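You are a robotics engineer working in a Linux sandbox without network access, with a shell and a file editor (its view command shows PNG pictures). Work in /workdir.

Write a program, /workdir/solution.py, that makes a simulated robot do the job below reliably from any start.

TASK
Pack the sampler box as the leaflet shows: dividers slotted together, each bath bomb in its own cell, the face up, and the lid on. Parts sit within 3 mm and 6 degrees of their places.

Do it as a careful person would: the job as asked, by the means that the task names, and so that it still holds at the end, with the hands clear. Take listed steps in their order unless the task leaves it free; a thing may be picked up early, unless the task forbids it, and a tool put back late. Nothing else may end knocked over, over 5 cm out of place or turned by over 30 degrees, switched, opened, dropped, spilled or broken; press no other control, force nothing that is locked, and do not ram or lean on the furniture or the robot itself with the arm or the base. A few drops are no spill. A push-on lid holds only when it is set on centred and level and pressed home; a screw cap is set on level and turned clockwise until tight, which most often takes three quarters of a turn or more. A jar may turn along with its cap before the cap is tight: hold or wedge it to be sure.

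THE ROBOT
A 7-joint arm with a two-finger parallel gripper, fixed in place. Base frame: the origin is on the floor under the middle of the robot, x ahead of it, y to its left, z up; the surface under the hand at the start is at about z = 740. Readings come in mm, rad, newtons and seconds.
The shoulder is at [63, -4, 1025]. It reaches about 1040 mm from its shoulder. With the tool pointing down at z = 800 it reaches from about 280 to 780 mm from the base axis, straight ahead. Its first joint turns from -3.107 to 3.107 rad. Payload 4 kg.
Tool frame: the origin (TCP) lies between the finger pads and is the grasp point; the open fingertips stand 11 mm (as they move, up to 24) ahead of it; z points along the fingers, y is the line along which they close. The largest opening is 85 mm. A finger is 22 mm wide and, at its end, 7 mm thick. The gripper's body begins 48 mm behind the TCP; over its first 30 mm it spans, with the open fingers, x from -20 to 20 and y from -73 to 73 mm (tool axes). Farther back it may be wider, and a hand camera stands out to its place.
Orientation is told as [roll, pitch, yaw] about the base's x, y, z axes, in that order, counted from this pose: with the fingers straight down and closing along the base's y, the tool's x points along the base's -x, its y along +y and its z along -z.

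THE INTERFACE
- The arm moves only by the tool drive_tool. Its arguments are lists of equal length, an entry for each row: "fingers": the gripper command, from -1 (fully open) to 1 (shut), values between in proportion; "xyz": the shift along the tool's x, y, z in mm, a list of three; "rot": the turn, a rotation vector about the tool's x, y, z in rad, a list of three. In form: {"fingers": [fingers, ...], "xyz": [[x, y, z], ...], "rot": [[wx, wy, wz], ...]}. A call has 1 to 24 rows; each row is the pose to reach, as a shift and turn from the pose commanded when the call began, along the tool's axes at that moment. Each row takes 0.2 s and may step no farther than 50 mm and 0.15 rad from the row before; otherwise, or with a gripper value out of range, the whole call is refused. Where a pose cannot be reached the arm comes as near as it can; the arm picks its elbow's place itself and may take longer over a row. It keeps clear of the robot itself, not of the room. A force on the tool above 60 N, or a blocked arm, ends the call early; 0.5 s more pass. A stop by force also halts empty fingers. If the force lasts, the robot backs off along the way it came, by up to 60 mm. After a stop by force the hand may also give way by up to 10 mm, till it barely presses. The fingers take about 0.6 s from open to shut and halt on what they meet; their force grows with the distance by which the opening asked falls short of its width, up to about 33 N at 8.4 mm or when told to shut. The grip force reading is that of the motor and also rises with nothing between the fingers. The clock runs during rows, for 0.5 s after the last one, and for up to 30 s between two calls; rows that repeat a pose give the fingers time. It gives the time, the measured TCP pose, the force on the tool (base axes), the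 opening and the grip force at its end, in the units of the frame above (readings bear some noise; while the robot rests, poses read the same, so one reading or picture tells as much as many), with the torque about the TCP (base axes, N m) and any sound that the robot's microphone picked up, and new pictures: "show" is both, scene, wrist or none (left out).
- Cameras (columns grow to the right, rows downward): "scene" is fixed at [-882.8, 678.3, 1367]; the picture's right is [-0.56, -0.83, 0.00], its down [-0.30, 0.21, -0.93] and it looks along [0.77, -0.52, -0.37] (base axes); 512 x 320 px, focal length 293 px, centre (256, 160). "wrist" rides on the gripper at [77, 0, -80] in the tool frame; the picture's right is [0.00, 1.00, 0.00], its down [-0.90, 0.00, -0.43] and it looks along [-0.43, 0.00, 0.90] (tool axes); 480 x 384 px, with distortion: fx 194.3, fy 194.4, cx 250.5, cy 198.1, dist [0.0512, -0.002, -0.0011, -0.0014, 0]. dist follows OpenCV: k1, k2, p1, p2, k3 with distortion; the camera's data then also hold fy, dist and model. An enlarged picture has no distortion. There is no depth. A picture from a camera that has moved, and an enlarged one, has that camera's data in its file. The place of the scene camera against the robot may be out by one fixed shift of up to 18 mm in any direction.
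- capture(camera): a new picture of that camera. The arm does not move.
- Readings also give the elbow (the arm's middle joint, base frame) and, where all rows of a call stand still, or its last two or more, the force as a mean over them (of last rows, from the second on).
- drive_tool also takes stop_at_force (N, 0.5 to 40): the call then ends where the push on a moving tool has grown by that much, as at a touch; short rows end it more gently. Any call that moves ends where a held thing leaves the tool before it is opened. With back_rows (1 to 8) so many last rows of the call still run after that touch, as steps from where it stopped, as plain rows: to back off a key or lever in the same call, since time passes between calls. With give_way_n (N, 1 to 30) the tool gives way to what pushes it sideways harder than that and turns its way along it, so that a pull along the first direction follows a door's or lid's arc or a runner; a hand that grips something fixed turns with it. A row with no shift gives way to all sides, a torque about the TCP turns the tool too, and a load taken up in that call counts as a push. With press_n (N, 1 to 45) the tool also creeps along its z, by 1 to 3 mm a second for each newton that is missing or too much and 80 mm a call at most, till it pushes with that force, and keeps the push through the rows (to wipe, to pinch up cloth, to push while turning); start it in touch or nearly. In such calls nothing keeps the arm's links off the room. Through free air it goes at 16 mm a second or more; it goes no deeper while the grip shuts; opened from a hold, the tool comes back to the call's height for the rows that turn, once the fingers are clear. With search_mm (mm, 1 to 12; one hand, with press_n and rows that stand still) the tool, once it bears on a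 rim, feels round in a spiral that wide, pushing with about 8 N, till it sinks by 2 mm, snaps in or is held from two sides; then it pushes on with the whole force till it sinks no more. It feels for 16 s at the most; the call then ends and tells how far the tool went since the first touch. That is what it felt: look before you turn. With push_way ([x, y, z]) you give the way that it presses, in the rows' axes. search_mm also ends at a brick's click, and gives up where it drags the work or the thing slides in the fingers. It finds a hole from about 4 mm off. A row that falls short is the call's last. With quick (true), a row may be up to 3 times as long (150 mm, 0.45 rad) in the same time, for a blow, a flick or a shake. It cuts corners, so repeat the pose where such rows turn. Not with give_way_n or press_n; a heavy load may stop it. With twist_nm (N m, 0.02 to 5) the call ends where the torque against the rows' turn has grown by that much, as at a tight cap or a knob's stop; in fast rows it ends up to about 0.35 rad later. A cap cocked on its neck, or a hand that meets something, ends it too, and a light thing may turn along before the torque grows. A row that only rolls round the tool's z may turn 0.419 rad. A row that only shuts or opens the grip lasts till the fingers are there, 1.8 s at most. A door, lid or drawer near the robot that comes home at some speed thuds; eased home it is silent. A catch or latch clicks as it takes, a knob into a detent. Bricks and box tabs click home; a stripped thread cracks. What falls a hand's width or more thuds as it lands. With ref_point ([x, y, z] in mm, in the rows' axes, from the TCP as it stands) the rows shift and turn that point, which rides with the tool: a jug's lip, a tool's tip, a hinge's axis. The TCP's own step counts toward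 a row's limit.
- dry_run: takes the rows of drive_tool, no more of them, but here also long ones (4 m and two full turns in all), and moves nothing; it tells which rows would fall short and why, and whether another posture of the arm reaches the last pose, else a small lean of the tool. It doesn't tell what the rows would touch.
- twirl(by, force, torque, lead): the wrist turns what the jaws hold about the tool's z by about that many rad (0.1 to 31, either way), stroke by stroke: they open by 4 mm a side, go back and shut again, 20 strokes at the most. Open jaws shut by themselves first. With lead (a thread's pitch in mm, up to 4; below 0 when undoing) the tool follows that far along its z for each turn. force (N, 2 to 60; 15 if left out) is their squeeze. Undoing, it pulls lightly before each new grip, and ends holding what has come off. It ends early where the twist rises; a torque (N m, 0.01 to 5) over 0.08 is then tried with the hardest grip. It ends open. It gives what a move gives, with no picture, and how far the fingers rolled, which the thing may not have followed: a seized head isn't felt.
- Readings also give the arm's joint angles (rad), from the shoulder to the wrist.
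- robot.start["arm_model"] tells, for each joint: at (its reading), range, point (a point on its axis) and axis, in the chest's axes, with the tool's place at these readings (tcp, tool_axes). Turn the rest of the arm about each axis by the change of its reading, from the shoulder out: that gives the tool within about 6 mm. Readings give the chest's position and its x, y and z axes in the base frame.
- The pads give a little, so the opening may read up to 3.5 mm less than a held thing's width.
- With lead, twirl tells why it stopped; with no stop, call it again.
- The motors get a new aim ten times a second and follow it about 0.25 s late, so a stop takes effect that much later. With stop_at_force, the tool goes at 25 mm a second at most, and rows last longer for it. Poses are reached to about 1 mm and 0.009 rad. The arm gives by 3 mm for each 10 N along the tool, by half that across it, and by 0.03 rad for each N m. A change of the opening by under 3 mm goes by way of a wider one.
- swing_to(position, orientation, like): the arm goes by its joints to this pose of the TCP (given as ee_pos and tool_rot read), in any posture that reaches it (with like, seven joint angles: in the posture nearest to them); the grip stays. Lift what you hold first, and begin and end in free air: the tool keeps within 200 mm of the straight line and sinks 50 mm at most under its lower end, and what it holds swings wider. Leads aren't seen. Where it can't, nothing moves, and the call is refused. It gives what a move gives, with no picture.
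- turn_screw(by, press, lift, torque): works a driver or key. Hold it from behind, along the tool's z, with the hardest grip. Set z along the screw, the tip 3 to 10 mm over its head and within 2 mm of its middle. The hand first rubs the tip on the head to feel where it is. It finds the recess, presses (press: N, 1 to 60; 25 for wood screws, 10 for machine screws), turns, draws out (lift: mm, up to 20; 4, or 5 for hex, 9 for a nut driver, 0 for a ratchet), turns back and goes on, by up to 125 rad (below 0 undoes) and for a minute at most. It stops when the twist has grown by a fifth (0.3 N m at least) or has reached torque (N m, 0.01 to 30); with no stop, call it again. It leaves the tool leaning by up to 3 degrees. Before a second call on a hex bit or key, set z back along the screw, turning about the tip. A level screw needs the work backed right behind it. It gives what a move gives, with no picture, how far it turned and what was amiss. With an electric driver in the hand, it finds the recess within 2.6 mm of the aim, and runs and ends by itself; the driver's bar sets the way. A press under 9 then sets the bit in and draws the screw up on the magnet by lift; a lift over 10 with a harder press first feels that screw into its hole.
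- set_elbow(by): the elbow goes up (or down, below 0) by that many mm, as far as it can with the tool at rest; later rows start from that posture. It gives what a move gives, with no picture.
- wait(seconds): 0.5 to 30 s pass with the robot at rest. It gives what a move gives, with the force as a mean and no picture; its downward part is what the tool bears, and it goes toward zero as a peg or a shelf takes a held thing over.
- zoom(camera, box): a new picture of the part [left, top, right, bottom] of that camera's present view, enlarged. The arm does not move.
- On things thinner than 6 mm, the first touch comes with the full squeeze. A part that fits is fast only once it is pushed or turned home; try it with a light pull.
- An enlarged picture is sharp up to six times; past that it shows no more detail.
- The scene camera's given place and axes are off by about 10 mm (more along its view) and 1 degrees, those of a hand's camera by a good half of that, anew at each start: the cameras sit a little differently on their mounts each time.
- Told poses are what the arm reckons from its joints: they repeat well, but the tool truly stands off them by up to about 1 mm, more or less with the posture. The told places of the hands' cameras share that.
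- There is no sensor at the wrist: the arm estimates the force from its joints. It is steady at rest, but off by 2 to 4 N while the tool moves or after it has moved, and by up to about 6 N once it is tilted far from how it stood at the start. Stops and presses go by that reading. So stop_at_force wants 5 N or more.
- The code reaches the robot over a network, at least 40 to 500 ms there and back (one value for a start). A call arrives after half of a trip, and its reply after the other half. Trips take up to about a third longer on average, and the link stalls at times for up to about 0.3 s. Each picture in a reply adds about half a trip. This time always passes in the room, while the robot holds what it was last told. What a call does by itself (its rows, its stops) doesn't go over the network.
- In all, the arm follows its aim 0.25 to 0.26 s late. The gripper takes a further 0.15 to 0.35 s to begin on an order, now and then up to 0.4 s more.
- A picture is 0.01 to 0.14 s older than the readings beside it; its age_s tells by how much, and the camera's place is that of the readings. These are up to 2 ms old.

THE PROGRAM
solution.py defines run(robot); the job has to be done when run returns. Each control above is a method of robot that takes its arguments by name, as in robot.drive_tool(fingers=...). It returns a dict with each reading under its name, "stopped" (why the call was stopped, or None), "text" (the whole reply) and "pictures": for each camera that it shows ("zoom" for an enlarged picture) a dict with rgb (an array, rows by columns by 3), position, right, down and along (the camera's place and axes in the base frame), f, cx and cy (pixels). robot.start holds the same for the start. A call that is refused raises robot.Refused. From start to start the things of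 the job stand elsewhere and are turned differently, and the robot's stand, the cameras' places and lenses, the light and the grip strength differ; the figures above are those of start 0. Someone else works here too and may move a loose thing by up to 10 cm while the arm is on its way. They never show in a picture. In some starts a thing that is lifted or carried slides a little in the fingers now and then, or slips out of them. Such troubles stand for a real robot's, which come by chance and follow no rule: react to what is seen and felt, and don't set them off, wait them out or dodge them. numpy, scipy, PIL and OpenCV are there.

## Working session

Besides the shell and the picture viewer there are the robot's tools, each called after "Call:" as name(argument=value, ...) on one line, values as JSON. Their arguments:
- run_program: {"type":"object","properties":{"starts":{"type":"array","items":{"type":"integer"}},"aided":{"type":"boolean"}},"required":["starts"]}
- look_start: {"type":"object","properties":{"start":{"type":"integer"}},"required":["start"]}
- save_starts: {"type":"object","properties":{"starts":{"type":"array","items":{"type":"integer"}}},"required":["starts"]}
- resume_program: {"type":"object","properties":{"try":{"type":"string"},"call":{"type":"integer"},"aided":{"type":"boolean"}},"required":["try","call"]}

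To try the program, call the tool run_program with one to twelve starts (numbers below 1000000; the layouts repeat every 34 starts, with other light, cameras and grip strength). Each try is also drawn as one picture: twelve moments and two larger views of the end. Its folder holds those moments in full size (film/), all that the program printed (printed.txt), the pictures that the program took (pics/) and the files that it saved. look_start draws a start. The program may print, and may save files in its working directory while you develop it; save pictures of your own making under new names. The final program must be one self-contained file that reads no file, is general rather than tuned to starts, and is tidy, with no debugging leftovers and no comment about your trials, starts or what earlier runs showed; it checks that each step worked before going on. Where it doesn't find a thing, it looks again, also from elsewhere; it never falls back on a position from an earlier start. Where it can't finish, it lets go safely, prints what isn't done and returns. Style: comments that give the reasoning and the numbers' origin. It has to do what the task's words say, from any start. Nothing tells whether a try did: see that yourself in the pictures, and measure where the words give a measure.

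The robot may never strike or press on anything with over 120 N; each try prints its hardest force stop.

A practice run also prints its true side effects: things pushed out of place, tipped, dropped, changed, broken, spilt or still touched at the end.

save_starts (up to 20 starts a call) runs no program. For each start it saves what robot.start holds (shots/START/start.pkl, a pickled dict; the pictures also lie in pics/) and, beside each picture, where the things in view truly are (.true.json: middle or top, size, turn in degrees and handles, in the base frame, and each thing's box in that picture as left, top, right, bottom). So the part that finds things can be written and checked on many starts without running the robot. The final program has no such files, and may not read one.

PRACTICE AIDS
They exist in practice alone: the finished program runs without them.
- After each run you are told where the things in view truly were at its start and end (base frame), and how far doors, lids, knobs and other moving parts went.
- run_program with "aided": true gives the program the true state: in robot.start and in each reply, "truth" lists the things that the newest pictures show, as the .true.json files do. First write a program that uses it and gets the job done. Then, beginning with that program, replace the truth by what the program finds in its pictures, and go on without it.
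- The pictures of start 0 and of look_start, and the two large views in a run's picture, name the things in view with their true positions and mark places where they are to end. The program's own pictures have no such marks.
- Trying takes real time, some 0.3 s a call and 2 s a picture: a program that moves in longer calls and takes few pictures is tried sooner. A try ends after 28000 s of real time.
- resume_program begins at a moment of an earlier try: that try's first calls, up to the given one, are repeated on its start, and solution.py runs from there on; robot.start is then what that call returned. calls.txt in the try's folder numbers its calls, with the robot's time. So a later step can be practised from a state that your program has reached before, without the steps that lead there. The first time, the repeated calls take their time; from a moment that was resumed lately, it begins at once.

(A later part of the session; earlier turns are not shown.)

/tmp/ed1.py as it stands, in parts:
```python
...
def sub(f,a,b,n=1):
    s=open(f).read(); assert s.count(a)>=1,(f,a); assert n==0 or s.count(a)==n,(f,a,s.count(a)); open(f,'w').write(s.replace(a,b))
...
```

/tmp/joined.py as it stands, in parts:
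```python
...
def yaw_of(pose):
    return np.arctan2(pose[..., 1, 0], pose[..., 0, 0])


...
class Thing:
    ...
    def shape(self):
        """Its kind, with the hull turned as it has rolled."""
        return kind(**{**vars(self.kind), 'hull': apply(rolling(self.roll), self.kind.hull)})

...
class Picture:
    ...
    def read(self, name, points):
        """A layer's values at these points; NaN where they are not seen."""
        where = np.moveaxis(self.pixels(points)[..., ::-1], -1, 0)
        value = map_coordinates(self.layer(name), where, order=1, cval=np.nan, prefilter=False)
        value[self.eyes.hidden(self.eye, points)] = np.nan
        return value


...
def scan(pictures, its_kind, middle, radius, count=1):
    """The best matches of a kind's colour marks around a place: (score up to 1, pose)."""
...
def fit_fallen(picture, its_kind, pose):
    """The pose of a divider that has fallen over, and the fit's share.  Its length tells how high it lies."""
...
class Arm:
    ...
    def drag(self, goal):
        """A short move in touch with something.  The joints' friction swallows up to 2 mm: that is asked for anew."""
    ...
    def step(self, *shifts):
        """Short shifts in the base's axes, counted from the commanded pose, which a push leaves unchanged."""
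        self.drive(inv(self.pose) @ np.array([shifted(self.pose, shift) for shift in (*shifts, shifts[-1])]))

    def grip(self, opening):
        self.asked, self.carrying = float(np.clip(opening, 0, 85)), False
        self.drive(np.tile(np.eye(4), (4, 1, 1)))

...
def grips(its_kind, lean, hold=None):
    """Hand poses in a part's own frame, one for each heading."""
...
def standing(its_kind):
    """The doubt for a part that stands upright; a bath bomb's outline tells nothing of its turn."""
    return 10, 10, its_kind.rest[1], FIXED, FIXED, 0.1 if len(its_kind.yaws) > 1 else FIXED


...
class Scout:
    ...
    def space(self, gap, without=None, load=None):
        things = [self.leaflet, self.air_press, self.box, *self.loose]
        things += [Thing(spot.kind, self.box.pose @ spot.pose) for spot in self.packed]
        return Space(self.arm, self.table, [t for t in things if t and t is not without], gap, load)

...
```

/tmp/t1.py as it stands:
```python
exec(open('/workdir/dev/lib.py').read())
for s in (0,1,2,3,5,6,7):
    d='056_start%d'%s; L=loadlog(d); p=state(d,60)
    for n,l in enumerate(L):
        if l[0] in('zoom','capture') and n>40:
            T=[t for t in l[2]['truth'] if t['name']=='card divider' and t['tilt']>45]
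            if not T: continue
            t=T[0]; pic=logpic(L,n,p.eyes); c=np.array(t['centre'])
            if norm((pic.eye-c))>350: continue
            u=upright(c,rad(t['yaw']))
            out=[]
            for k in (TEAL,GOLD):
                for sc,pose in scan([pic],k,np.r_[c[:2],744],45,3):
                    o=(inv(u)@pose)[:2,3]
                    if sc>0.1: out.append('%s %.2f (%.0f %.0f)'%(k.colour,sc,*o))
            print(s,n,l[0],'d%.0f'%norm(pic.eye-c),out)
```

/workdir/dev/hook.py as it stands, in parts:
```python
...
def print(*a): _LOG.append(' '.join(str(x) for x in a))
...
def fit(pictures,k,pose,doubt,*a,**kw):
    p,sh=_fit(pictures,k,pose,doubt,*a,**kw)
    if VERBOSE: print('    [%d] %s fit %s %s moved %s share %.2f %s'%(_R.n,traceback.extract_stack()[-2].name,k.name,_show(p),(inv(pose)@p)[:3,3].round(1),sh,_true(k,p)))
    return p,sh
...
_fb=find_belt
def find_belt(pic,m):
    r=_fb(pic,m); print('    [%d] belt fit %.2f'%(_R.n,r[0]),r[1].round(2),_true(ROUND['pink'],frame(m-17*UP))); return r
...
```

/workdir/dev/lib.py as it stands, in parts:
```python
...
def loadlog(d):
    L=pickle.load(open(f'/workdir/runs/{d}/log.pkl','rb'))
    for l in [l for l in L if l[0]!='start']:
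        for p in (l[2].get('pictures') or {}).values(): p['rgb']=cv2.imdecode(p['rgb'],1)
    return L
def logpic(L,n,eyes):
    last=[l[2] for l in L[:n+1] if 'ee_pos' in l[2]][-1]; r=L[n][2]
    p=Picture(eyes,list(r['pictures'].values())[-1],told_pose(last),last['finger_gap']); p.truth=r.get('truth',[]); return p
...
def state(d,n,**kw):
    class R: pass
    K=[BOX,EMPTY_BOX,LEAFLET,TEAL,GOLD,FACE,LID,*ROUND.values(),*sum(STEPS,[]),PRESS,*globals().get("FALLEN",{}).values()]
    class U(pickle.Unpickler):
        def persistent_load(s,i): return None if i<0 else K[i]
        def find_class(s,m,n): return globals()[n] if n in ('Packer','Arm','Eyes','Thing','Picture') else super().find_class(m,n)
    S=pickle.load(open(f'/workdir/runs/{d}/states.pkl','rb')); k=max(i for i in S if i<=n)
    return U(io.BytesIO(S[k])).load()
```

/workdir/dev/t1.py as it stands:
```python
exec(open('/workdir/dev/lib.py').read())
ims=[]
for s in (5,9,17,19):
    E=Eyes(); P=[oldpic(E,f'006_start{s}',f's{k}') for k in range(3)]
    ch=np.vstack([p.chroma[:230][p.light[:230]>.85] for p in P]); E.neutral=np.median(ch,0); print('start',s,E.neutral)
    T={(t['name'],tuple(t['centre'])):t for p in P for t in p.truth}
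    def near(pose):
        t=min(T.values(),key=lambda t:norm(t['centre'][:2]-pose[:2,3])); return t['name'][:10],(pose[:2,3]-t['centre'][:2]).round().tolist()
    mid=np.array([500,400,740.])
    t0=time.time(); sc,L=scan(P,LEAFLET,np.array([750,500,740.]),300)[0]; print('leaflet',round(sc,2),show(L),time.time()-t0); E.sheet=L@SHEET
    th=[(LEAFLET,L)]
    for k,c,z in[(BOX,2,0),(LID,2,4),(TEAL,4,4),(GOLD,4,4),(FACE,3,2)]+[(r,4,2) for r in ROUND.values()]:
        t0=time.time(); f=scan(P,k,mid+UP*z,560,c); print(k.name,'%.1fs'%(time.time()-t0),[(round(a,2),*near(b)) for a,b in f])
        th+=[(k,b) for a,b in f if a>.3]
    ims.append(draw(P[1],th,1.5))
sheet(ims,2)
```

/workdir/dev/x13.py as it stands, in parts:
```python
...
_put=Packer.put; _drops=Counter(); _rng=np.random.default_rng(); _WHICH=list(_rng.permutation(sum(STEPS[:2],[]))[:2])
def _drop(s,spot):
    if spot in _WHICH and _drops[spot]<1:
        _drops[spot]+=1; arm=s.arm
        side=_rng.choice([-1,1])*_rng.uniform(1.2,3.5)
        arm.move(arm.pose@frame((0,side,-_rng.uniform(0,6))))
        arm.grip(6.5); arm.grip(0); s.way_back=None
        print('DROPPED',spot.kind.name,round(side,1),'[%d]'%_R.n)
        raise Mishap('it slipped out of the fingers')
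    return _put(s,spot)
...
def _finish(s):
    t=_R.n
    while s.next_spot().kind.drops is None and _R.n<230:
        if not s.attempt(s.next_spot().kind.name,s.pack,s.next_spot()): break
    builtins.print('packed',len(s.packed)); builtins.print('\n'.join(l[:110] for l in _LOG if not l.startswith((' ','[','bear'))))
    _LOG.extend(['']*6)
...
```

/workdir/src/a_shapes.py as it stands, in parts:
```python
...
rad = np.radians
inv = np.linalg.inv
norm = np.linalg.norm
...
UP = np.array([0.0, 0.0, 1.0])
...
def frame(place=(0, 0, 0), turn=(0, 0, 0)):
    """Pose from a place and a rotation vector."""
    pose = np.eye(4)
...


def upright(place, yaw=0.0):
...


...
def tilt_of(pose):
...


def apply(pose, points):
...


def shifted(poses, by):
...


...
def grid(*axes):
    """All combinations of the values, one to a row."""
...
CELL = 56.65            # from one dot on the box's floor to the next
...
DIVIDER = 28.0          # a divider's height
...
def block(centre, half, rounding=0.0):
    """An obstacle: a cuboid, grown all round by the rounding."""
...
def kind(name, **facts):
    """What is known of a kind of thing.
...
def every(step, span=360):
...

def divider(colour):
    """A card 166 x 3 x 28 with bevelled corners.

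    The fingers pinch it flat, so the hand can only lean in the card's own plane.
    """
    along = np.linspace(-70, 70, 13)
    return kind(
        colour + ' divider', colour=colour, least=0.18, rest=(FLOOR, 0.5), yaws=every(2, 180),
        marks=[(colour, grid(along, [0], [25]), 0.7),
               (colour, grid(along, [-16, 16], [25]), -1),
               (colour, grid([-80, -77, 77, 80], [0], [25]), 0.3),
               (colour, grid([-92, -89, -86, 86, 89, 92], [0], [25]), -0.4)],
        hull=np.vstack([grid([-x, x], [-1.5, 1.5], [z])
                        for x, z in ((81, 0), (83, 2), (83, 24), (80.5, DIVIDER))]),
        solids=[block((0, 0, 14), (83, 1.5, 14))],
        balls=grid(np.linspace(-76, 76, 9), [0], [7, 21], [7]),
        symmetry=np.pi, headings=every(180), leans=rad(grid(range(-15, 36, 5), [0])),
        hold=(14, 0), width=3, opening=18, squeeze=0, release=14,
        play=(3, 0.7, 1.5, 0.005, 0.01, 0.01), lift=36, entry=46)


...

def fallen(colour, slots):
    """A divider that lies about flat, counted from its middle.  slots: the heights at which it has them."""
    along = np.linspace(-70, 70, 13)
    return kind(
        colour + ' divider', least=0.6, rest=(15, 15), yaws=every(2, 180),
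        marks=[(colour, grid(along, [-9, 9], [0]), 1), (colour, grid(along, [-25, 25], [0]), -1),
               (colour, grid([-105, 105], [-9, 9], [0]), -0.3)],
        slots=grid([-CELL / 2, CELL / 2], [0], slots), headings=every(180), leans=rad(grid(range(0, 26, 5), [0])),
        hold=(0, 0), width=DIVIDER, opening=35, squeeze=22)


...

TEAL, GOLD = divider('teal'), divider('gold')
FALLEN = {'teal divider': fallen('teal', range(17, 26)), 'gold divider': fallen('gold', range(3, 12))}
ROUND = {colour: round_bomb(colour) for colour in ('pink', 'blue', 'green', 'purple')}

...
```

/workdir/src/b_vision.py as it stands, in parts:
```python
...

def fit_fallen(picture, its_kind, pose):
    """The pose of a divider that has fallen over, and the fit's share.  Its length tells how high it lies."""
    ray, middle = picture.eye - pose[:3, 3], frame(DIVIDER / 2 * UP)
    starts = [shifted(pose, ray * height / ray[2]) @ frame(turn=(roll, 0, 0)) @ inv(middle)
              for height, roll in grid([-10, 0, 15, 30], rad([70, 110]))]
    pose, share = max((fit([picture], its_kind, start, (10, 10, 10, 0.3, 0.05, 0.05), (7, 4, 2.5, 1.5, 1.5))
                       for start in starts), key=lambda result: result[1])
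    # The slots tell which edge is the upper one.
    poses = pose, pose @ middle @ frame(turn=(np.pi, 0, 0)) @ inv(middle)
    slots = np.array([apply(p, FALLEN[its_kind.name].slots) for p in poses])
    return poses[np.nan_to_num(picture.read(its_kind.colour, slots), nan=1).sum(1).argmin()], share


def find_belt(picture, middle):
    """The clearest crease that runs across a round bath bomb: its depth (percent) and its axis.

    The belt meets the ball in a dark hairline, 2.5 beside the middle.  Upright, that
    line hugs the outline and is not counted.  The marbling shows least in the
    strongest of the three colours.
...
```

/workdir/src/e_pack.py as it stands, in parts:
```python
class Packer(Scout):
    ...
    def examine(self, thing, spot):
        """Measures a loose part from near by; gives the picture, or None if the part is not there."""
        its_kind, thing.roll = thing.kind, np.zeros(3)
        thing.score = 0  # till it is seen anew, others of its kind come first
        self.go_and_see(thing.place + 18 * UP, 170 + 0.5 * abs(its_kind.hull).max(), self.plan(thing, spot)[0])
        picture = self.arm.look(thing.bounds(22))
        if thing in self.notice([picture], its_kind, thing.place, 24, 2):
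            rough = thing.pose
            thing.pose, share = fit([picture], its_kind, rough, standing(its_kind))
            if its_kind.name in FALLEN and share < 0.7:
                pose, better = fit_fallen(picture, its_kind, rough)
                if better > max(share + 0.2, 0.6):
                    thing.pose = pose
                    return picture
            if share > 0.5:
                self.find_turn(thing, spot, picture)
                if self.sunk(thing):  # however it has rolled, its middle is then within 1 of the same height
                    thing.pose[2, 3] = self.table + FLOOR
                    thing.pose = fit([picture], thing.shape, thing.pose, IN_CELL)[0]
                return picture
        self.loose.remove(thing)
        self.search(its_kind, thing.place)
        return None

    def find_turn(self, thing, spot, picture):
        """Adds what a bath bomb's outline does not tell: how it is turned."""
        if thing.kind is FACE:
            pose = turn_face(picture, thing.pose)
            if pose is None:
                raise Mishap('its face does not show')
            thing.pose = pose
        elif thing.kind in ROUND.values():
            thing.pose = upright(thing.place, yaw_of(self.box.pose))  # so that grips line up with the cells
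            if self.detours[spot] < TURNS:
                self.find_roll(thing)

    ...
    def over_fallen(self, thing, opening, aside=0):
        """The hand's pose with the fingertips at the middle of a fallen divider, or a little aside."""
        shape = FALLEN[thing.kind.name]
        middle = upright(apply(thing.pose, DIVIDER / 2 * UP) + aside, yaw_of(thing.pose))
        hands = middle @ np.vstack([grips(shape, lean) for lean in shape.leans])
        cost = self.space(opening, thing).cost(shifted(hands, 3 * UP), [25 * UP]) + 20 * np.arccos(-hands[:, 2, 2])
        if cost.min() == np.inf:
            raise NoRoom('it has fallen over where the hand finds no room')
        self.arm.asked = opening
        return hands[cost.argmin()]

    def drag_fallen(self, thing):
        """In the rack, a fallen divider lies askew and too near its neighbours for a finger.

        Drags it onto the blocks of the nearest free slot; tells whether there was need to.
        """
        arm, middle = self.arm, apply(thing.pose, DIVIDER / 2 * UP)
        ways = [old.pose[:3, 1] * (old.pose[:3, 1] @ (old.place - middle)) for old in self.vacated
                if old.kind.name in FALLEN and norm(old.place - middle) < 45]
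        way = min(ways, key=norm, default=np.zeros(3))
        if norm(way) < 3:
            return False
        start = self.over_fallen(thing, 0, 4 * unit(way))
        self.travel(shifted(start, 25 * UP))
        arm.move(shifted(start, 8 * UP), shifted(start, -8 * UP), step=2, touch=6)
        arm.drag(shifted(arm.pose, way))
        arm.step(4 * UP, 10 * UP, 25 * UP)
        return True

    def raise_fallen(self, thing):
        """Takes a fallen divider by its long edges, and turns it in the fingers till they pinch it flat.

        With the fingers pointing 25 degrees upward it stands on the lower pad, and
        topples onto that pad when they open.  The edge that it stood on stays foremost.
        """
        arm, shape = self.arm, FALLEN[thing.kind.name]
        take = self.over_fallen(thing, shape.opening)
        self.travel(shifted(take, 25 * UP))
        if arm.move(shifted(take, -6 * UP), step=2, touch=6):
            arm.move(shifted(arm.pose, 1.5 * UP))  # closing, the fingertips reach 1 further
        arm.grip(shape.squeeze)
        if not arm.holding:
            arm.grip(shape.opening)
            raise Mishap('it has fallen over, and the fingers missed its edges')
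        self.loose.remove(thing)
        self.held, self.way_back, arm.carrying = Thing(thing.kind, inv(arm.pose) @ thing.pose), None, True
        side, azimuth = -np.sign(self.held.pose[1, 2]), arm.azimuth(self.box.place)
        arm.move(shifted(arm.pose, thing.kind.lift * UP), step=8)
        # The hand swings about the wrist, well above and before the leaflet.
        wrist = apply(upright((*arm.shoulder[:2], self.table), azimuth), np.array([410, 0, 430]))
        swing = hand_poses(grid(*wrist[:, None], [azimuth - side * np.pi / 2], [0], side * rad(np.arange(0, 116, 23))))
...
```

```bash
cd /workdir; sed -i 's/state(d,60)/state(d,90)/' /tmp/t1.py; python3 /tmp/t1.py
```

```text
0 150 capture d302 ['teal 0.32 (-3 53)', 'teal 0.22 (12 34)', 'teal 0.19 (34 22)', 'gold 0.74 (-4 -0)', 'gold 0.16 (-14 -41)', 'gold 0.16 (16 47)']
0 152 zoom d227 ['teal 0.36 (-1 51)', 'teal 0.21 (31 20)', 'teal 0.21 (2 6)', 'gold 0.72 (2 -2)', 'gold 0.19 (-14 -41)', 'gold 0.17 (14 45)']
0 154 capture d303 ['teal 0.32 (-1 51)', 'teal 0.20 (27 32)', 'teal 0.18 (6 6)', 'gold 0.72 (-2 -2)', 'gold 0.16 (-14 -41)', 'gold 0.16 (16 47)']
0 156 zoom d226 ['teal 0.36 (1 45)', 'teal 0.21 (31 20)', 'teal 0.21 (2 6)', 'gold 0.73 (-6 -2)', 'gold 0.19 (-14 -41)', 'gold 0.17 (14 45)']
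0 158 capture d303 ['teal 0.32 (-3 49)', 'teal 0.18 (6 6)', 'teal 0.17 (31 20)', 'gold 0.72 (-2 -2)', 'gold 0.16 (16 47)', 'gold 0.15 (5 -42)']
0 160 zoom d227 ['teal 0.36 (1 45)', 'teal 0.21 (31 20)', 'teal 0.20 (2 6)', 'gold 0.73 (-6 -2)', 'gold 0.19 (-14 -41)', 'gold 0.17 (14 45)']
0 173 zoom d226 ['teal 0.35 (-5 47)', 'teal 0.24 (8 9)', 'teal 0.24 (29 13)', 'gold 0.74 (4 0)', 'gold 0.19 (-14 -41)', 'gold 0.17 (16 47)']
1 46 capture d300 ['teal 0.77 (-2 2)', 'teal 0.72 (1 47)', 'teal 0.21 (-2 23)', 'gold 0.14 (-1 36)', 'gold 0.13 (57 1)', 'gold 0.13 (-2 2)']
1 48 zoom d229 ['teal 0.72 (2 2)', 'teal 0.70 (1 47)', 'teal 0.19 (10 -45)', 'gold 0.17 (3 40)', 'gold 0.17 (-38 9)', 'gold 0.17 (-61 3)']
1 50 capture d304 ['teal 0.78 (-2 2)', 'teal 0.76 (1 47)', 'teal 0.21 (-2 23)', 'gold 0.14 (-53 3)', 'gold 0.14 (-4 34)', 'gold 0.13 (-15 15)']
1 52 zoom d230 ['teal 0.69 (-23 3)', 'teal 0.66 (1 47)', 'teal 0.17 (33 -30)', 'gold 0.18 (-1 57)', 'gold 0.17 (49 6)', 'gold 0.17 (-53 7)']
1 54 capture d306 ['teal 0.77 (-2 2)', 'teal 0.76 (1 47)', 'teal 0.22 (-2 23)', 'gold 0.14 (49 1)', 'gold 0.14 (-49 3)', 'gold 0.14 (-4 34)']
1 56 zoom d226 ['teal 0.81 (1 47)', 'teal 0.77 (-2 2)', 'teal 0.24 (-2 23)', 'gold 0.18 (9 51)', 'gold 0.17 (47 3)', 'gold 0.16 (13 4)']
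1 59 zoom d224 ['teal 0.84 (1 47)', 'teal 0.78 (-2 2)', 'teal 0.22 (3 23)', 'gold 0.17 (7 40)', 'gold 0.17 (-21 39)', 'gold 0.16 (49 6)']
1 61 capture d300 ['teal 0.80 (1 47)', 'teal 0.76 (-2 2)', 'teal 0.19 (-2 23)', 'gold 0.14 (57 1)', 'gold 0.14 (1 34)', 'gold 0.14 (-53 3)']
1 63 zoom d230 ['teal 0.71 (-19 2)', 'teal 0.70 (1 47)', 'teal 0.20 (-12 26)', 'gold 0.16 (-25 39)', 'gold 0.16 (3 40)', 'gold 0.16 (47 3)']
1 80 zoom d215 ['teal 0.83 (1 47)', 'teal 0.78 (-2 2)', 'teal 0.22 (-2 23)', 'gold 0.19 (5 38)', 'gold 0.17 (26 38)', 'gold 0.17 (-19 2)']
1 86 zoom d233 ['teal 0.85 (1 47)', 'teal 0.77 (-2 2)', 'teal 0.22 (-2 23)', 'gold 0.19 (7 40)', 'gold 0.17 (-51 5)', 'gold 0.17 (-15 2)']
1 94 zoom d245 ['teal 0.85 (1 47)', 'teal 0.79 (-2 2)', 'teal 0.21 (-2 23)', 'gold 0.18 (-21 39)', 'gold 0.17 (7 40)', 'gold 0.17 (49 6)']
2 43 capture d300 ['teal 0.74 (-2 2)', 'teal 0.62 (3 47)', 'teal 0.16 (-18 -45)', 'gold 0.15 (-3 32)', 'gold 0.14 (51 2)', 'gold 0.13 (8 13)']
2 45 zoom d225 ['teal 0.82 (1 45)', 'teal 0.76 (4 0)', 'teal 0.23 (-1 21)', 'gold 0.18 (3 38)', 'gold 0.17 (59 6)', 'gold 0.17 (-49 5)']
2 48 zoom d227 ['teal 0.85 (1 45)', 'teal 0.77 (0 0)', 'teal 0.23 (-1 21)', 'gold 0.18 (-10 38)', 'gold 0.17 (49 4)', 'gold 0.17 (17 1)']
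2 65 zoom d214 ['teal 0.82 (1 45)', 'teal 0.77 (4 0)', 'teal 0.22 (-1 21)', 'gold 0.18 (-29 35)', 'gold 0.17 (17 1)', 'gold 0.17 (57 4)']
3 105 capture d295 ['teal 0.34 (4 56)', 'teal 0.17 (31 13)', 'teal 0.17 (3 17)', 'gold 0.60 (0 0)', 'gold 0.15 (23 -38)', 'gold 0.15 (-9 -39)']
3 108 zoom d222 ['teal 0.33 (-9 50)', 'teal 0.21 (29 30)', 'teal 0.18 (3 17)', 'gold 0.61 (0 0)', 'gold 0.19 (-10 -35)', 'gold 0.18 (7 45)']
3 111 capture d297 ['teal 0.35 (1 58)', 'teal 0.20 (30 22)', 'teal 0.18 (-2 21)', 'gold 0.63 (-4 -0)', 'gold 0.17 (-12 -37)', 'gold 0.14 (15 46)']
3 114 zoom d208 ['teal 0.47 (-9 50)', 'teal 0.20 (29 30)', 'teal 0.19 (-1 17)', 'gold 0.66 (-4 -0)', 'gold 0.25 (0 19)', 'gold 0.19 (13 44)']
3 117 capture d295 ['teal 0.35 (1 58)', 'teal 0.20 (31 33)', 'teal 0.18 (-2 21)', 'gold 0.65 (0 0)', 'gold 0.16 (-12 -37)', 'gold 0.14 (15 46)']
3 120 zoom d221 ['teal 0.44 (-5 59)', 'teal 0.21 (29 30)', 'teal 0.18 (-32 27)', 'gold 0.68 (-4 -0)', 'gold 0.24 (0 19)', 'gold 0.19 (-12 -37)']
3 129 zoom d219 ['teal 0.42 (1 58)', 'teal 0.20 (30 22)', 'teal 0.18 (3 17)', 'gold 0.67 (4 0)', 'gold 0.22 (-7 -37)', 'gold 0.17 (2 45)']
3 131 capture d294 ['teal 0.35 (1 58)', 'teal 0.20 (31 33)', 'teal 0.18 (13 16)', 'gold 0.67 (0 0)', 'gold 0.15 (-9 -39)', 'gold 0.14 (-19 43)']
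3 135 zoom d220 ['teal 0.43 (-9 50)', 'teal 0.21 (29 30)', 'teal 0.19 (-1 17)', 'gold 0.67 (0 0)', 'gold 0.19 (-6 21)', 'gold 0.19 (-12 -37)']
3 138 capture d296 ['teal 0.36 (1 58)', 'teal 0.19 (30 22)', 'teal 0.18 (-2 21)', 'gold 0.62 (-4 -0)', 'gold 0.16 (-12 -37)', 'gold 0.13 (15 46)']
3 141 zoom d220 ['teal 0.42 (-3 57)', 'teal 0.21 (29 30)', 'teal 0.19 (-1 17)', 'gold 0.68 (0 0)', 'gold 0.21 (-2 21)', 'gold 0.19 (-10 -35)']
3 143 capture d295 ['teal 0.36 (1 58)', 'teal 0.19 (31 33)', 'teal 0.17 (-2 21)', 'gold 0.61 (0 0)', 'gold 0.17 (-12 -37)', 'gold 0.14 (15 46)']
3 145 zoom d220 ['teal 0.44 (-9 50)', 'teal 0.21 (29 30)', 'teal 0.18 (-1 17)', 'gold 0.67 (0 0)', 'gold 0.20 (-2 21)', 'gold 0.19 (-12 -37)']
3 160 zoom d346 ['teal 0.26 (-7 61)', 'teal 0.24 (34 22)', 'teal 0.21 (14 12)']
3 162 zoom d207 ['teal 0.53 (2 49)', 'teal 0.22 (-26 10)', 'teal 0.21 (-3 15)', 'gold 0.63 (-4 -0)', 'gold 0.34 (0 19)', 'gold 0.19 (-20 -38)']
5 44 capture d311 ['teal 0.54 (-2 -2)', 'teal 0.33 (-0 19)', 'teal 0.16 (24 -38)', 'gold 0.85 (0 51)', 'gold 0.15 (26 6)', 'gold 0.15 (-59 5)']
5 46 zoom d236 ['teal 0.71 (0 0)', 'teal 0.33 (2 21)', 'teal 0.18 (-17 44)', 'gold 0.85 (-2 53)', 'gold 0.18 (50 11)', 'gold 0.18 (-55 9)']
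5 53 zoom d289 ['teal 0.69 (0 0)', 'teal 0.33 (2 21)', 'teal 0.18 (24 -38)', 'gold 0.84 (-2 53)', 'gold 0.17 (-5 15)', 'gold 0.17 (50 6)']
5 69 zoom d262 ['teal 0.42 (-5 15)', 'teal 0.25 (7 61)', 'teal 0.17 (40 -1)', 'gold 0.83 (-2 53)', 'gold 0.15 (-48 11)', 'gold 0.14 (-2 22)']
5 71 capture d338 ['teal 0.44 (-4 0)', 'teal 0.38 (-2 22)', 'teal 0.14 (18 -36)', 'gold 0.59 (-4 56)', 'gold 0.15 (-22 36)', 'gold 0.14 (2 -7)']
5 74 zoom d236 ['teal 0.72 (0 0)', 'teal 0.29 (2 21)', 'teal 0.19 (-17 44)', 'gold 0.85 (-2 53)', 'gold 0.17 (-5 15)', 'gold 0.17 (37 7)']
6 64 capture d296 ['teal 0.75 (0 0)', 'teal 0.18 (-4 59)', 'teal 0.17 (23 40)', 'gold 0.76 (0 51)', 'gold 0.69 (2 19)', 'gold 0.15 (-38 -25)']
6 66 zoom d224 ['teal 0.77 (-2 2)', 'teal 0.26 (17 47)', 'teal 0.21 (-2 62)', 'gold 0.76 (-6 53)', 'gold 0.66 (2 19)', 'gold 0.18 (-19 -23)']
6 73 zoom d249 ['teal 0.76 (0 0)', 'teal 0.20 (17 47)', 'teal 0.18 (-23 40)', 'gold 0.83 (-2 53)', 'gold 0.76 (0 21)', 'gold 0.16 (-19 -23)']
6 87 zoom d340 ['teal 0.22 (30 34)', 'teal 0.22 (8 30)', 'teal 0.20 (-23 36)', 'gold 0.70 (-8 55)', 'gold 0.18 (-17 8)', 'gold 0.16 (-34 30)']
6 89 zoom d209 ['teal 0.77 (0 0)', 'teal 0.32 (-15 49)', 'teal 0.22 (0 34)', 'gold 0.83 (2 53)', 'gold 0.81 (0 21)', 'gold 0.17 (25 -25)']
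7 43 capture d313 ['teal 0.74 (-0 0)', 'teal 0.67 (-1 47)', 'teal 0.22 (-0 21)', 'gold 0.14 (59 1)', 'gold 0.14 (-1 34)', 'gold 0.13 (-4 -0)']
7 45 zoom d239 ['teal 0.88 (-1 47)', 'teal 0.79 (-0 0)', 'teal 0.21 (-0 21)', 'gold 0.19 (4 38)', 'gold 0.18 (-51 3)', 'gold 0.17 (42 5)']
7 48 zoom d247 ['teal 0.88 (-1 47)', 'teal 0.77 (-0 0)', 'teal 0.19 (-0 21)', 'gold 0.18 (18 36)', 'gold 0.17 (-47 3)', 'gold 0.17 (-5 38)']
7 65 zoom d228 ['teal 0.88 (-1 47)', 'teal 0.77 (-0 0)', 'teal 0.24 (-0 21)', 'gold 0.18 (4 38)', 'gold 0.17 (47 5)', 'gold 0.17 (-28 36)']
7 75 zoom d239 ['teal 0.88 (-1 47)', 'teal 0.80 (-0 0)', 'teal 0.24 (-0 21)', 'gold 0.19 (4 38)', 'gold 0.17 (47 5)', 'gold 0.17 (-40 1)']
```

```bash
cd /workdir; sed -n 248,258p src/a_shapes.py; cat > /tmp/e2.py <<'E'
exec(open('/tmp/ed1.py').read())
E='/workdir/src/e_pack.py'
s=open(A).read(); i=s.index('def fallen(colour'); j=s.index('TAPER = ')
s=s[:i]+s[j:]
s=s.replace("def divider(colour):","def divider(colour, slots):")
s=s.replace('''    The fingers pinch it flat, so the hand can only lean in the card's own plane.
''','''    The fingers pinch it flat, so the hand can only lean in the card's own plane.
    slots: the heights at which its two slots are.
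''')
s=s.replace("        solids=[block((0, 0, 14), (83, 1.5, 14))],\n","        solids=[block((0, 0, 14), (83, 1.5, 14))], slots=grid([-CELL / 2, CELL / 2], [0], slots),\n")
s=s.replace('''TEAL, GOLD = divider('teal'), divider('gold')
FALLEN = {'teal divider': fallen('teal', range(17, 26)), 'gold divider': fallen('gold', range(3, 12))}
''','''TEAL, GOLD = divider('teal', range(17, 26)), divider('gold', range(3, 12))
# A divider that lies flat, counted from its middle, is taken by its long edges.
FALLEN = kind('fallen divider', headings=every(180), leans=rad(grid(range(0, 26, 5), [0])),
              hold=(0, 0), width=DIVIDER, opening=35, squeeze=22)
''')
open(A,'w').write(s)
s=open(B).read(); i=s.index('def fit_fallen'); j=s.index('def find_belt')
s=s[:i]+'''def fit_fallen(picture, its_kind, pose):
    """The pose of a divider that has fallen over where a standing one seemed to be, and the fit's share.

    It lies somewhere on the line of sight to that one's top edge; its length tells how high.
    """
    top, middle = pose @ frame(25 * UP), frame(DIVIDER / 2 * UP)
    ray = picture.eye - top[:3, 3]
    starts = [shifted(top, ray * height / ray[2]) @ frame((along, 0, 0), (roll, 0, 0)) @ inv(middle)
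              for height, along, roll in grid([-25, -13, 0, 18], [-14, 0, 14], rad([75, 105]))]
    pose, share = max((fit([picture], its_kind, start, (10, 10, 10, 0.3, 0.05, 0.05), (7, 4, 2.5, 1.5, 1.5))
                       for start in starts), key=lambda result: result[1])
    # The slots tell which edge is the upper one.
    poses = pose, pose @ middle @ frame(turn=(np.pi, 0, 0)) @ inv(middle)
    slots = np.array([apply(p, its_kind.slots) for p in poses])
    return poses[np.nan_to_num(picture.read(its_kind.colour, slots), nan=1).sum(1).argmin()], share


'''+s[j:]
open(B,'w').write(s)
E
python3 /tmp/e2.py
sed -i 's/,\*globals().get("FALLEN",{}).values()//' dev/lib.py dev/hook.py
cat > /tmp/t1.py <<'E'
exec(open('/workdir/dev/lib.py').read())
for s in (0,1,2,3,5,6,7):
    d='056_start%d'%s; L=loadlog(d); p=state(d,90)
    for n,l in enumerate(L):
        if l[0] in('zoom',) and n>40:
            T=[t for t in l[2]['truth'] if t['name']=='card divider' and t['tilt']>45]
            if not T: continue
            t=T[0]; pic=logpic(L,n,p.eyes); c=np.array(t['centre'])
            if norm((pic.eye-c))>300: continue
            u=upright(c,rad(t['yaw']))
            out=[]; k=GOLD if s in(0,3) else TEAL
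            for sc,pose in scan([pic],k,np.r_[c[:2],744],45,3):
                o=(inv(u)@pose)[:2,3]
                if sc>0.18:
                    sh=fit([pic],k,pose,standing(k))[1]; t0=time.time(); q,f=fit_fallen(pic,k,pose)
                    out.append('%.2f (%.0f %.0f) st %.2f fl %.2f %s t%.0f/%d'%(sc,*o,sh,f,apply(inv(u)@q,14*UP).round(0),np.degrees(tilt_of(q)),t['tilt']))
            print(s,n,' | '.join(out))
print(time.time()-t0)
E
python3 /tmp/t1.py
```

```text
    solids=[block((287, 12, 18), (259, 18, 18)), block((277, -33, 28), (269, 27, 28)),
            block((273, -118, 190), (273, 58, 190))])


def divider(colour):
    """A card 166 x 3 x 28 with bevelled corners.

    The fingers pinch it flat, so the hand can only lean in the card's own plane.
    """
    along = np.linspace(-70, 70, 13)
    return kind(
0 152 0.72 (2 -2) st 0.00 fl 0.91 [-1. -1. -2.] t88/90 | 0.19 (-14 -41) st 0.12 fl 0.13 [-23. -28.  34.] t80/90
0 156 0.73 (-6 -2) st 0.00 fl 0.90 [-1. -1. -1.] t89/90 | 0.19 (-14 -41) st 0.12 fl 0.13 [ -9. -45.   4.] t101/90
0 160 0.73 (-6 -2) st 0.00 fl 0.90 [-1. -1. -1.] t90/90 | 0.19 (-14 -41) st 0.10 fl 0.15 [-14. -43.  11.] t69/90
0 173 0.74 (4 0) st 0.00 fl 0.97 [-1. -1. -1.] t89/90 | 0.19 (-14 -41) st 0.14 fl 0.13 [-11. -42.   6.] t61/90
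1 48 0.72 (2 2) st 0.00 fl 0.97 [-0.  2. -0.] t103/100 | 0.70 (1 47) st 0.86 fl 0.00 [ 21.  52. -11.] t75/100 | 0.19 (10 -45) st 0.10 fl 0.00 [  7. -60. -11.] t105/100
1 52 0.69 (-23 3) st 0.00 fl 0.96 [-0.  2. -0.] t103/100 | 0.66 (1 47) st 0.86 fl 0.00 [ 21.  52. -11.] t75/100
1 56 0.81 (1 47) st 0.88 fl 0.00 [ 19.  51. -11.] t75/100 | 0.77 (-2 2) st 0.00 fl 0.97 [-1.  2. -1.] t99/100 | 0.24 (-2 23) st 0.19 fl 0.16 [ 2. 25.  1.] t100/100
1 59 0.84 (1 47) st 0.88 fl 0.00 [ 16.  52. -11.] t75/100 | 0.78 (-2 2) st 0.00 fl 0.97 [-0.  2. -1.] t100/100 | 0.22 (3 23) st 0.13 fl 0.16 [ 3. 24. 13.] t62/100
1 63 0.71 (-19 2) st 0.00 fl 0.96 [ 1.  2. 12.] t116/100 | 0.70 (1 47) st 0.86 fl 0.00 [ 21.  52. -11.] t75/100 | 0.20 (-12 26) st 0.18 fl 0.15 [-1. 19. 24.] t98/100
1 80 0.83 (1 47) st 0.88 fl 0.00 [ 17.  52. -11.] t75/100 | 0.78 (-2 2) st 0.00 fl 0.97 [-0.  2. -1.] t101/100 | 0.22 (-2 23) st 0.10 fl 0.17 [ 1. 25. 15.] t112/100
1 86 0.85 (1 47) st 0.88 fl 0.00 [ 16.  53. -11.] t75/100 | 0.77 (-2 2) st 0.00 fl 0.97 [-1.  2. -1.] t104/100 | 0.22 (-2 23) st 0.12 fl 0.16 [-3. 24. -4.] t58/100
1 94 0.85 (1 47) st 0.88 fl 0.00 [ 15.  53. -11.] t75/100 | 0.79 (-2 2) st 0.00 fl 0.97 [-1.  2. -1.] t97/100 | 0.21 (-2 23) st 0.12 fl 0.17 [ 8. 30. -9.] t119/100
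2 45 0.82 (1 45) st 0.87 fl 0.00 [ 18.  50. -11.] t105/100 | 0.76 (4 0) st 0.00 fl 0.97 [-0.  1. -1.] t101/100 | 0.23 (-1 21) st 0.13 fl 0.15 [ 6. 21. 33.] t69/100
2 48 0.85 (1 45) st 0.88 fl 0.74 [-6. 49. -1.] t30/100 | 0.77 (0 0) st 0.00 fl 0.96 [-0.  1. -1.] t103/100 | 0.23 (-1 21) st 0.14 fl 0.19 [-3. 24.  3.] t125/100
2 65 0.82 (1 45) st 0.88 fl 0.00 [ 16.  51. -11.] t75/100 | 0.77 (4 0) st 0.00 fl 0.97 [-0.  1. -1.] t101/100 | 0.22 (-1 21) st 0.13 fl 0.19 [ 11.  23. -19.] t110/100
3 108 0.61 (0 0) st 0.00 fl 0.88 [-1.  1. -4.] t91/90 | 0.19 (-10 -35) st 0.16 fl 0.17 [-17. -25.   3.] t116/90 | 0.18 (7 45) st 0.10 fl 0.00 [ 23.  41. -11.] t105/90
3 114 0.66 (-4 -0) st 0.00 fl 0.88 [-0.  1. -1.] t86/90 | 0.25 (0 19) st 0.67 fl 0.52 [ 8. 11. 22.] t49/90 | 0.19 (13 44) st 0.12 fl 0.13 [ 4. 47. 32.] t104/90
3 120 0.68 (-4 -0) st 0.00 fl 0.88 [-1.  1. -1.] t89/90 | 0.24 (0 19) st 0.67 fl 0.50 [ 7. 11. 23.] t47/90 | 0.19 (-12 -37) st 0.10 fl 0.15 [-10. -36.  -4.] t67/90
3 129 0.67 (4 0) st 0.00 fl 0.88 [-0.  1. -0.] t74/90 | 0.22 (-7 -37) st 0.19 fl 0.16 [-11. -39.  -1.] t44/90
3 135 0.67 (0 0) st 0.00 fl 0.88 [-1.  1. -2.] t85/90 | 0.19 (-6 21) st 0.66 fl 0.47 [-0. 12. -5.] t59/90 | 0.19 (-12 -37) st 0.09 fl 0.19 [-16. -28.   9.] t108/90
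3 141 0.68 (0 0) st 0.00 fl 0.88 [-1.  1. -2.] t82/90 | 0.21 (-2 21) st 0.67 fl 0.45 [ 2. 11.  5.] t134/90 | 0.19 (-10 -35) st 0.17 fl 0.16 [-10. -39.  -5.] t66/90
3 145 0.67 (0 0) st 0.00 fl 0.89 [-1.  1. -1.] t93/90 | 0.20 (-2 21) st 0.67 fl 0.00 [ 16.  24. -11.] t105/90 | 0.19 (-12 -37) st 0.00 fl 0.17 [-16. -28.  10.] t111/90
3 162 0.63 (-4 -0) st 0.00 fl 0.90 [-1.  1. -0.] t82/90 | 0.34 (0 19) st 0.99 fl 0.54 [-0. 13. -4.] t63/90 | 0.19 (-20 -38) st 0.09 fl 0.20 [ -6. -48.  30.] t79/90
5 46 0.71 (0 0) st 0.00 fl 0.97 [ 0.  1. -0.] t91/90 | 0.33 (2 21) st 0.99 fl 0.45 [-0. 12.  7.] t139/90 | 0.18 (-17 44) st 0.12 fl 0.14 [-7. 50. 27.] t68/90
5 53 0.69 (0 0) st 0.00 fl 0.97 [ 0.  1. -1.] t92/90 | 0.33 (2 21) st 0.96 fl 0.43 [-0. 12.  7.] t139/90
5 69 0.42 (-5 15) st 0.22 fl 0.56 [-5. 21. 35.] t66/90 | 0.25 (7 61) st 0.00 fl 0.10 [ 19.  47. -11.] t105/90
5 74 0.72 (0 0) st 0.00 fl 0.97 [ 0.  1. -0.] t91/90 | 0.29 (2 21) st 0.99 fl 0.47 [-0. 12.  7.] t139/90 | 0.19 (-17 44) st 0.10 fl 0.15 [-6. 49. 39.] t42/90
6 66 0.77 (-2 2) st 0.16 fl 0.97 [1. 1. 1.] t83/90 | 0.26 (17 47) st 0.12 fl 0.17 [18. 51. -4.] t110/90 | 0.21 (-2 62) st 0.16 fl 0.22 [-1. 66. -2.] t120/90
6 73 0.76 (0 0) st 0.10 fl 0.97 [ 1.  1. -0.] t92/90 | 0.20 (17 47) st 0.17 fl 0.18 [14. 44. 32.] t63/90 | 0.18 (-23 40) st 0.18 fl 0.19 [-25.  45.   9.] t31/90
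6 89 0.77 (0 0) st 0.14 fl 0.97 [1. 1. 0.] t93/90 | 0.32 (-15 49) st 0.18 fl 0.18 [-7. 49. 33.] t101/90 | 0.22 (0 34) st 0.00 fl 0.16 [  5.  53. -17.] t125/90
7 45 0.88 (-1 47) st 0.88 fl 0.37 [20. 57.  2.] t104/100 | 0.79 (-0 0) st 0.00 fl 0.97 [-1.  0. -1.] t103/100 | 0.21 (-0 21) st 0.16 fl 0.16 [ -8.  30. -11.] t107/100
7 48 0.88 (-1 47) st 0.88 fl 0.38 [-1. 55. 10.] t72/100 | 0.77 (-0 0) st 0.00 fl 0.97 [-1.  0. -0.] t106/100 | 0.19 (-0 21) st 0.16 fl 0.17 [ -9.  31. -12.] t103/100
7 65 0.88 (-1 47) st 0.88 fl 0.37 [-1. 58. -2.] t101/100 | 0.77 (-0 0) st 0.00 fl 0.97 [-1.  0. -1.] t99/100 | 0.24 (-0 21) st 0.10 fl 0.16 [-1. 21.  0.] t52/100
7 75 0.88 (-1 47) st 0.88 fl 0.40 [-1. 58. -2.] t101/100 | 0.80 (-0 0) st 0.00 fl 0.97 [-1.  1. -1.] t101/100 | 0.24 (-0 21) st 0.12 fl 0.18 [-3. 23. 14.] t105/100
0.2536280155181885
```

```bash
cd /workdir; cat > /tmp/e2.py <<'E'
exec(open('/tmp/ed1.py').read())
E='/workdir/src/e_pack.py'
sub(E,'''            if its_kind.name in FALLEN and share < 0.7:
                pose, better = fit_fallen(picture, its_kind, rough)
                if better > max(share + 0.2, 0.6):
                    thing.pose = pose
                    return picture
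''','''            if share <= 0.5 and its_kind in (TEAL, GOLD) and self.find_fallen(thing, rough, picture):
                return picture
''')
sub(E,'''    def find_turn(self, thing, spot, picture):
''','''    def find_fallen(self, thing, rough, picture):
        """Tells whether a divider lies flat.  Its neighbours are then measured too, since room is scarce."""
        thing.pose, share = fit_fallen(picture, thing.kind, rough)
        if share < 0.7 or abs(thing.pose[2, 2]) > 0.5:
            return False
        for other in [t for t in self.loose if t.kind in (TEAL, GOLD) and 0 < norm(t.place - thing.place) < 65]:
            other.pose, share = fit([picture], other.kind, other.pose, standing(other.kind))
            if share < 0.4:
                self.loose.remove(other)
        return True

    def find_turn(self, thing, spot, picture):
''')
sub(E,'''        shape = FALLEN[thing.kind.name]
        middle = upright(apply(thing.pose, DIVIDER / 2 * UP) + aside, yaw_of(thing.pose))
        hands = middle @ np.vstack([grips(shape, lean) for lean in shape.leans])
        cost = self.space(opening, thing).cost(shifted(hands, 3 * UP), [25 * UP]) + 20 * np.arccos(-hands[:, 2, 2])
        if cost.min() == np.inf:
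''','''        middle = upright(apply(thing.pose, DIVIDER / 2 * UP) + aside, yaw_of(thing.pose))
        hands = middle @ np.vstack([grips(FALLEN, lean) for lean in FALLEN.leans])
        cost = self.space(opening, thing).cost(shifted(hands, 3 * UP), [25 * UP]) + 20 * norm(hands[:, :2, 2], axis=1)
        if cost.min() == np.inf:
            thing.score = 0  # another of its kind, if there is one, is tried next
''')
sub(E,"if old.kind.name in FALLEN and norm","if old.kind in (TEAL, GOLD) and norm")
sub(E,'''        arm.drag(shifted(arm.pose, way))
        arm.step(4 * UP, 10 * UP, 25 * UP)
''','''        arm.step(-2.5 * UP)  # about 8 N
        arm.drag(shifted(arm.pose, way))
        arm.step(4 * UP, 10 * UP, 25 * UP)
        thing.pose = shifted(thing.pose, way)
''')
sub(E,'''        arm, shape = self.arm, FALLEN[thing.kind.name]
        take = self.over_fallen(thing, shape.opening)
''','''        arm, take = self.arm, self.over_fallen(thing, FALLEN.opening)
''')
sub(E,"arm.grip(shape.squeeze)","arm.grip(FALLEN.squeeze)")
sub(E,"arm.grip(shape.opening)","arm.grip(FALLEN.opening)")
E
python3 /tmp/e2.py; grep -n "shape\.\|FALLEN" src/e_pack.py
python3 - <<'E'
s=open('/workdir/dev/x13.py').read()
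s=s.replace("[:2])\ndef _drop","[:3])\ndef _drop").replace("TRIES=4","TRIES=5").replace("_R.n<230","_R.n<200")
open('/workdir/dev/x13.py','w').write(s)
E
dev/mk.sh "" dev/x13.py
```

```text
225:        hands = middle @ np.vstack([grips(FALLEN, lean) for lean in FALLEN.leans])
259:        arm, take = self.arm, self.over_fallen(thing, FALLEN.opening)
263:        arm.grip(FALLEN.squeeze)
265:            arm.grip(FALLEN.opening)
2116 solution.py
```

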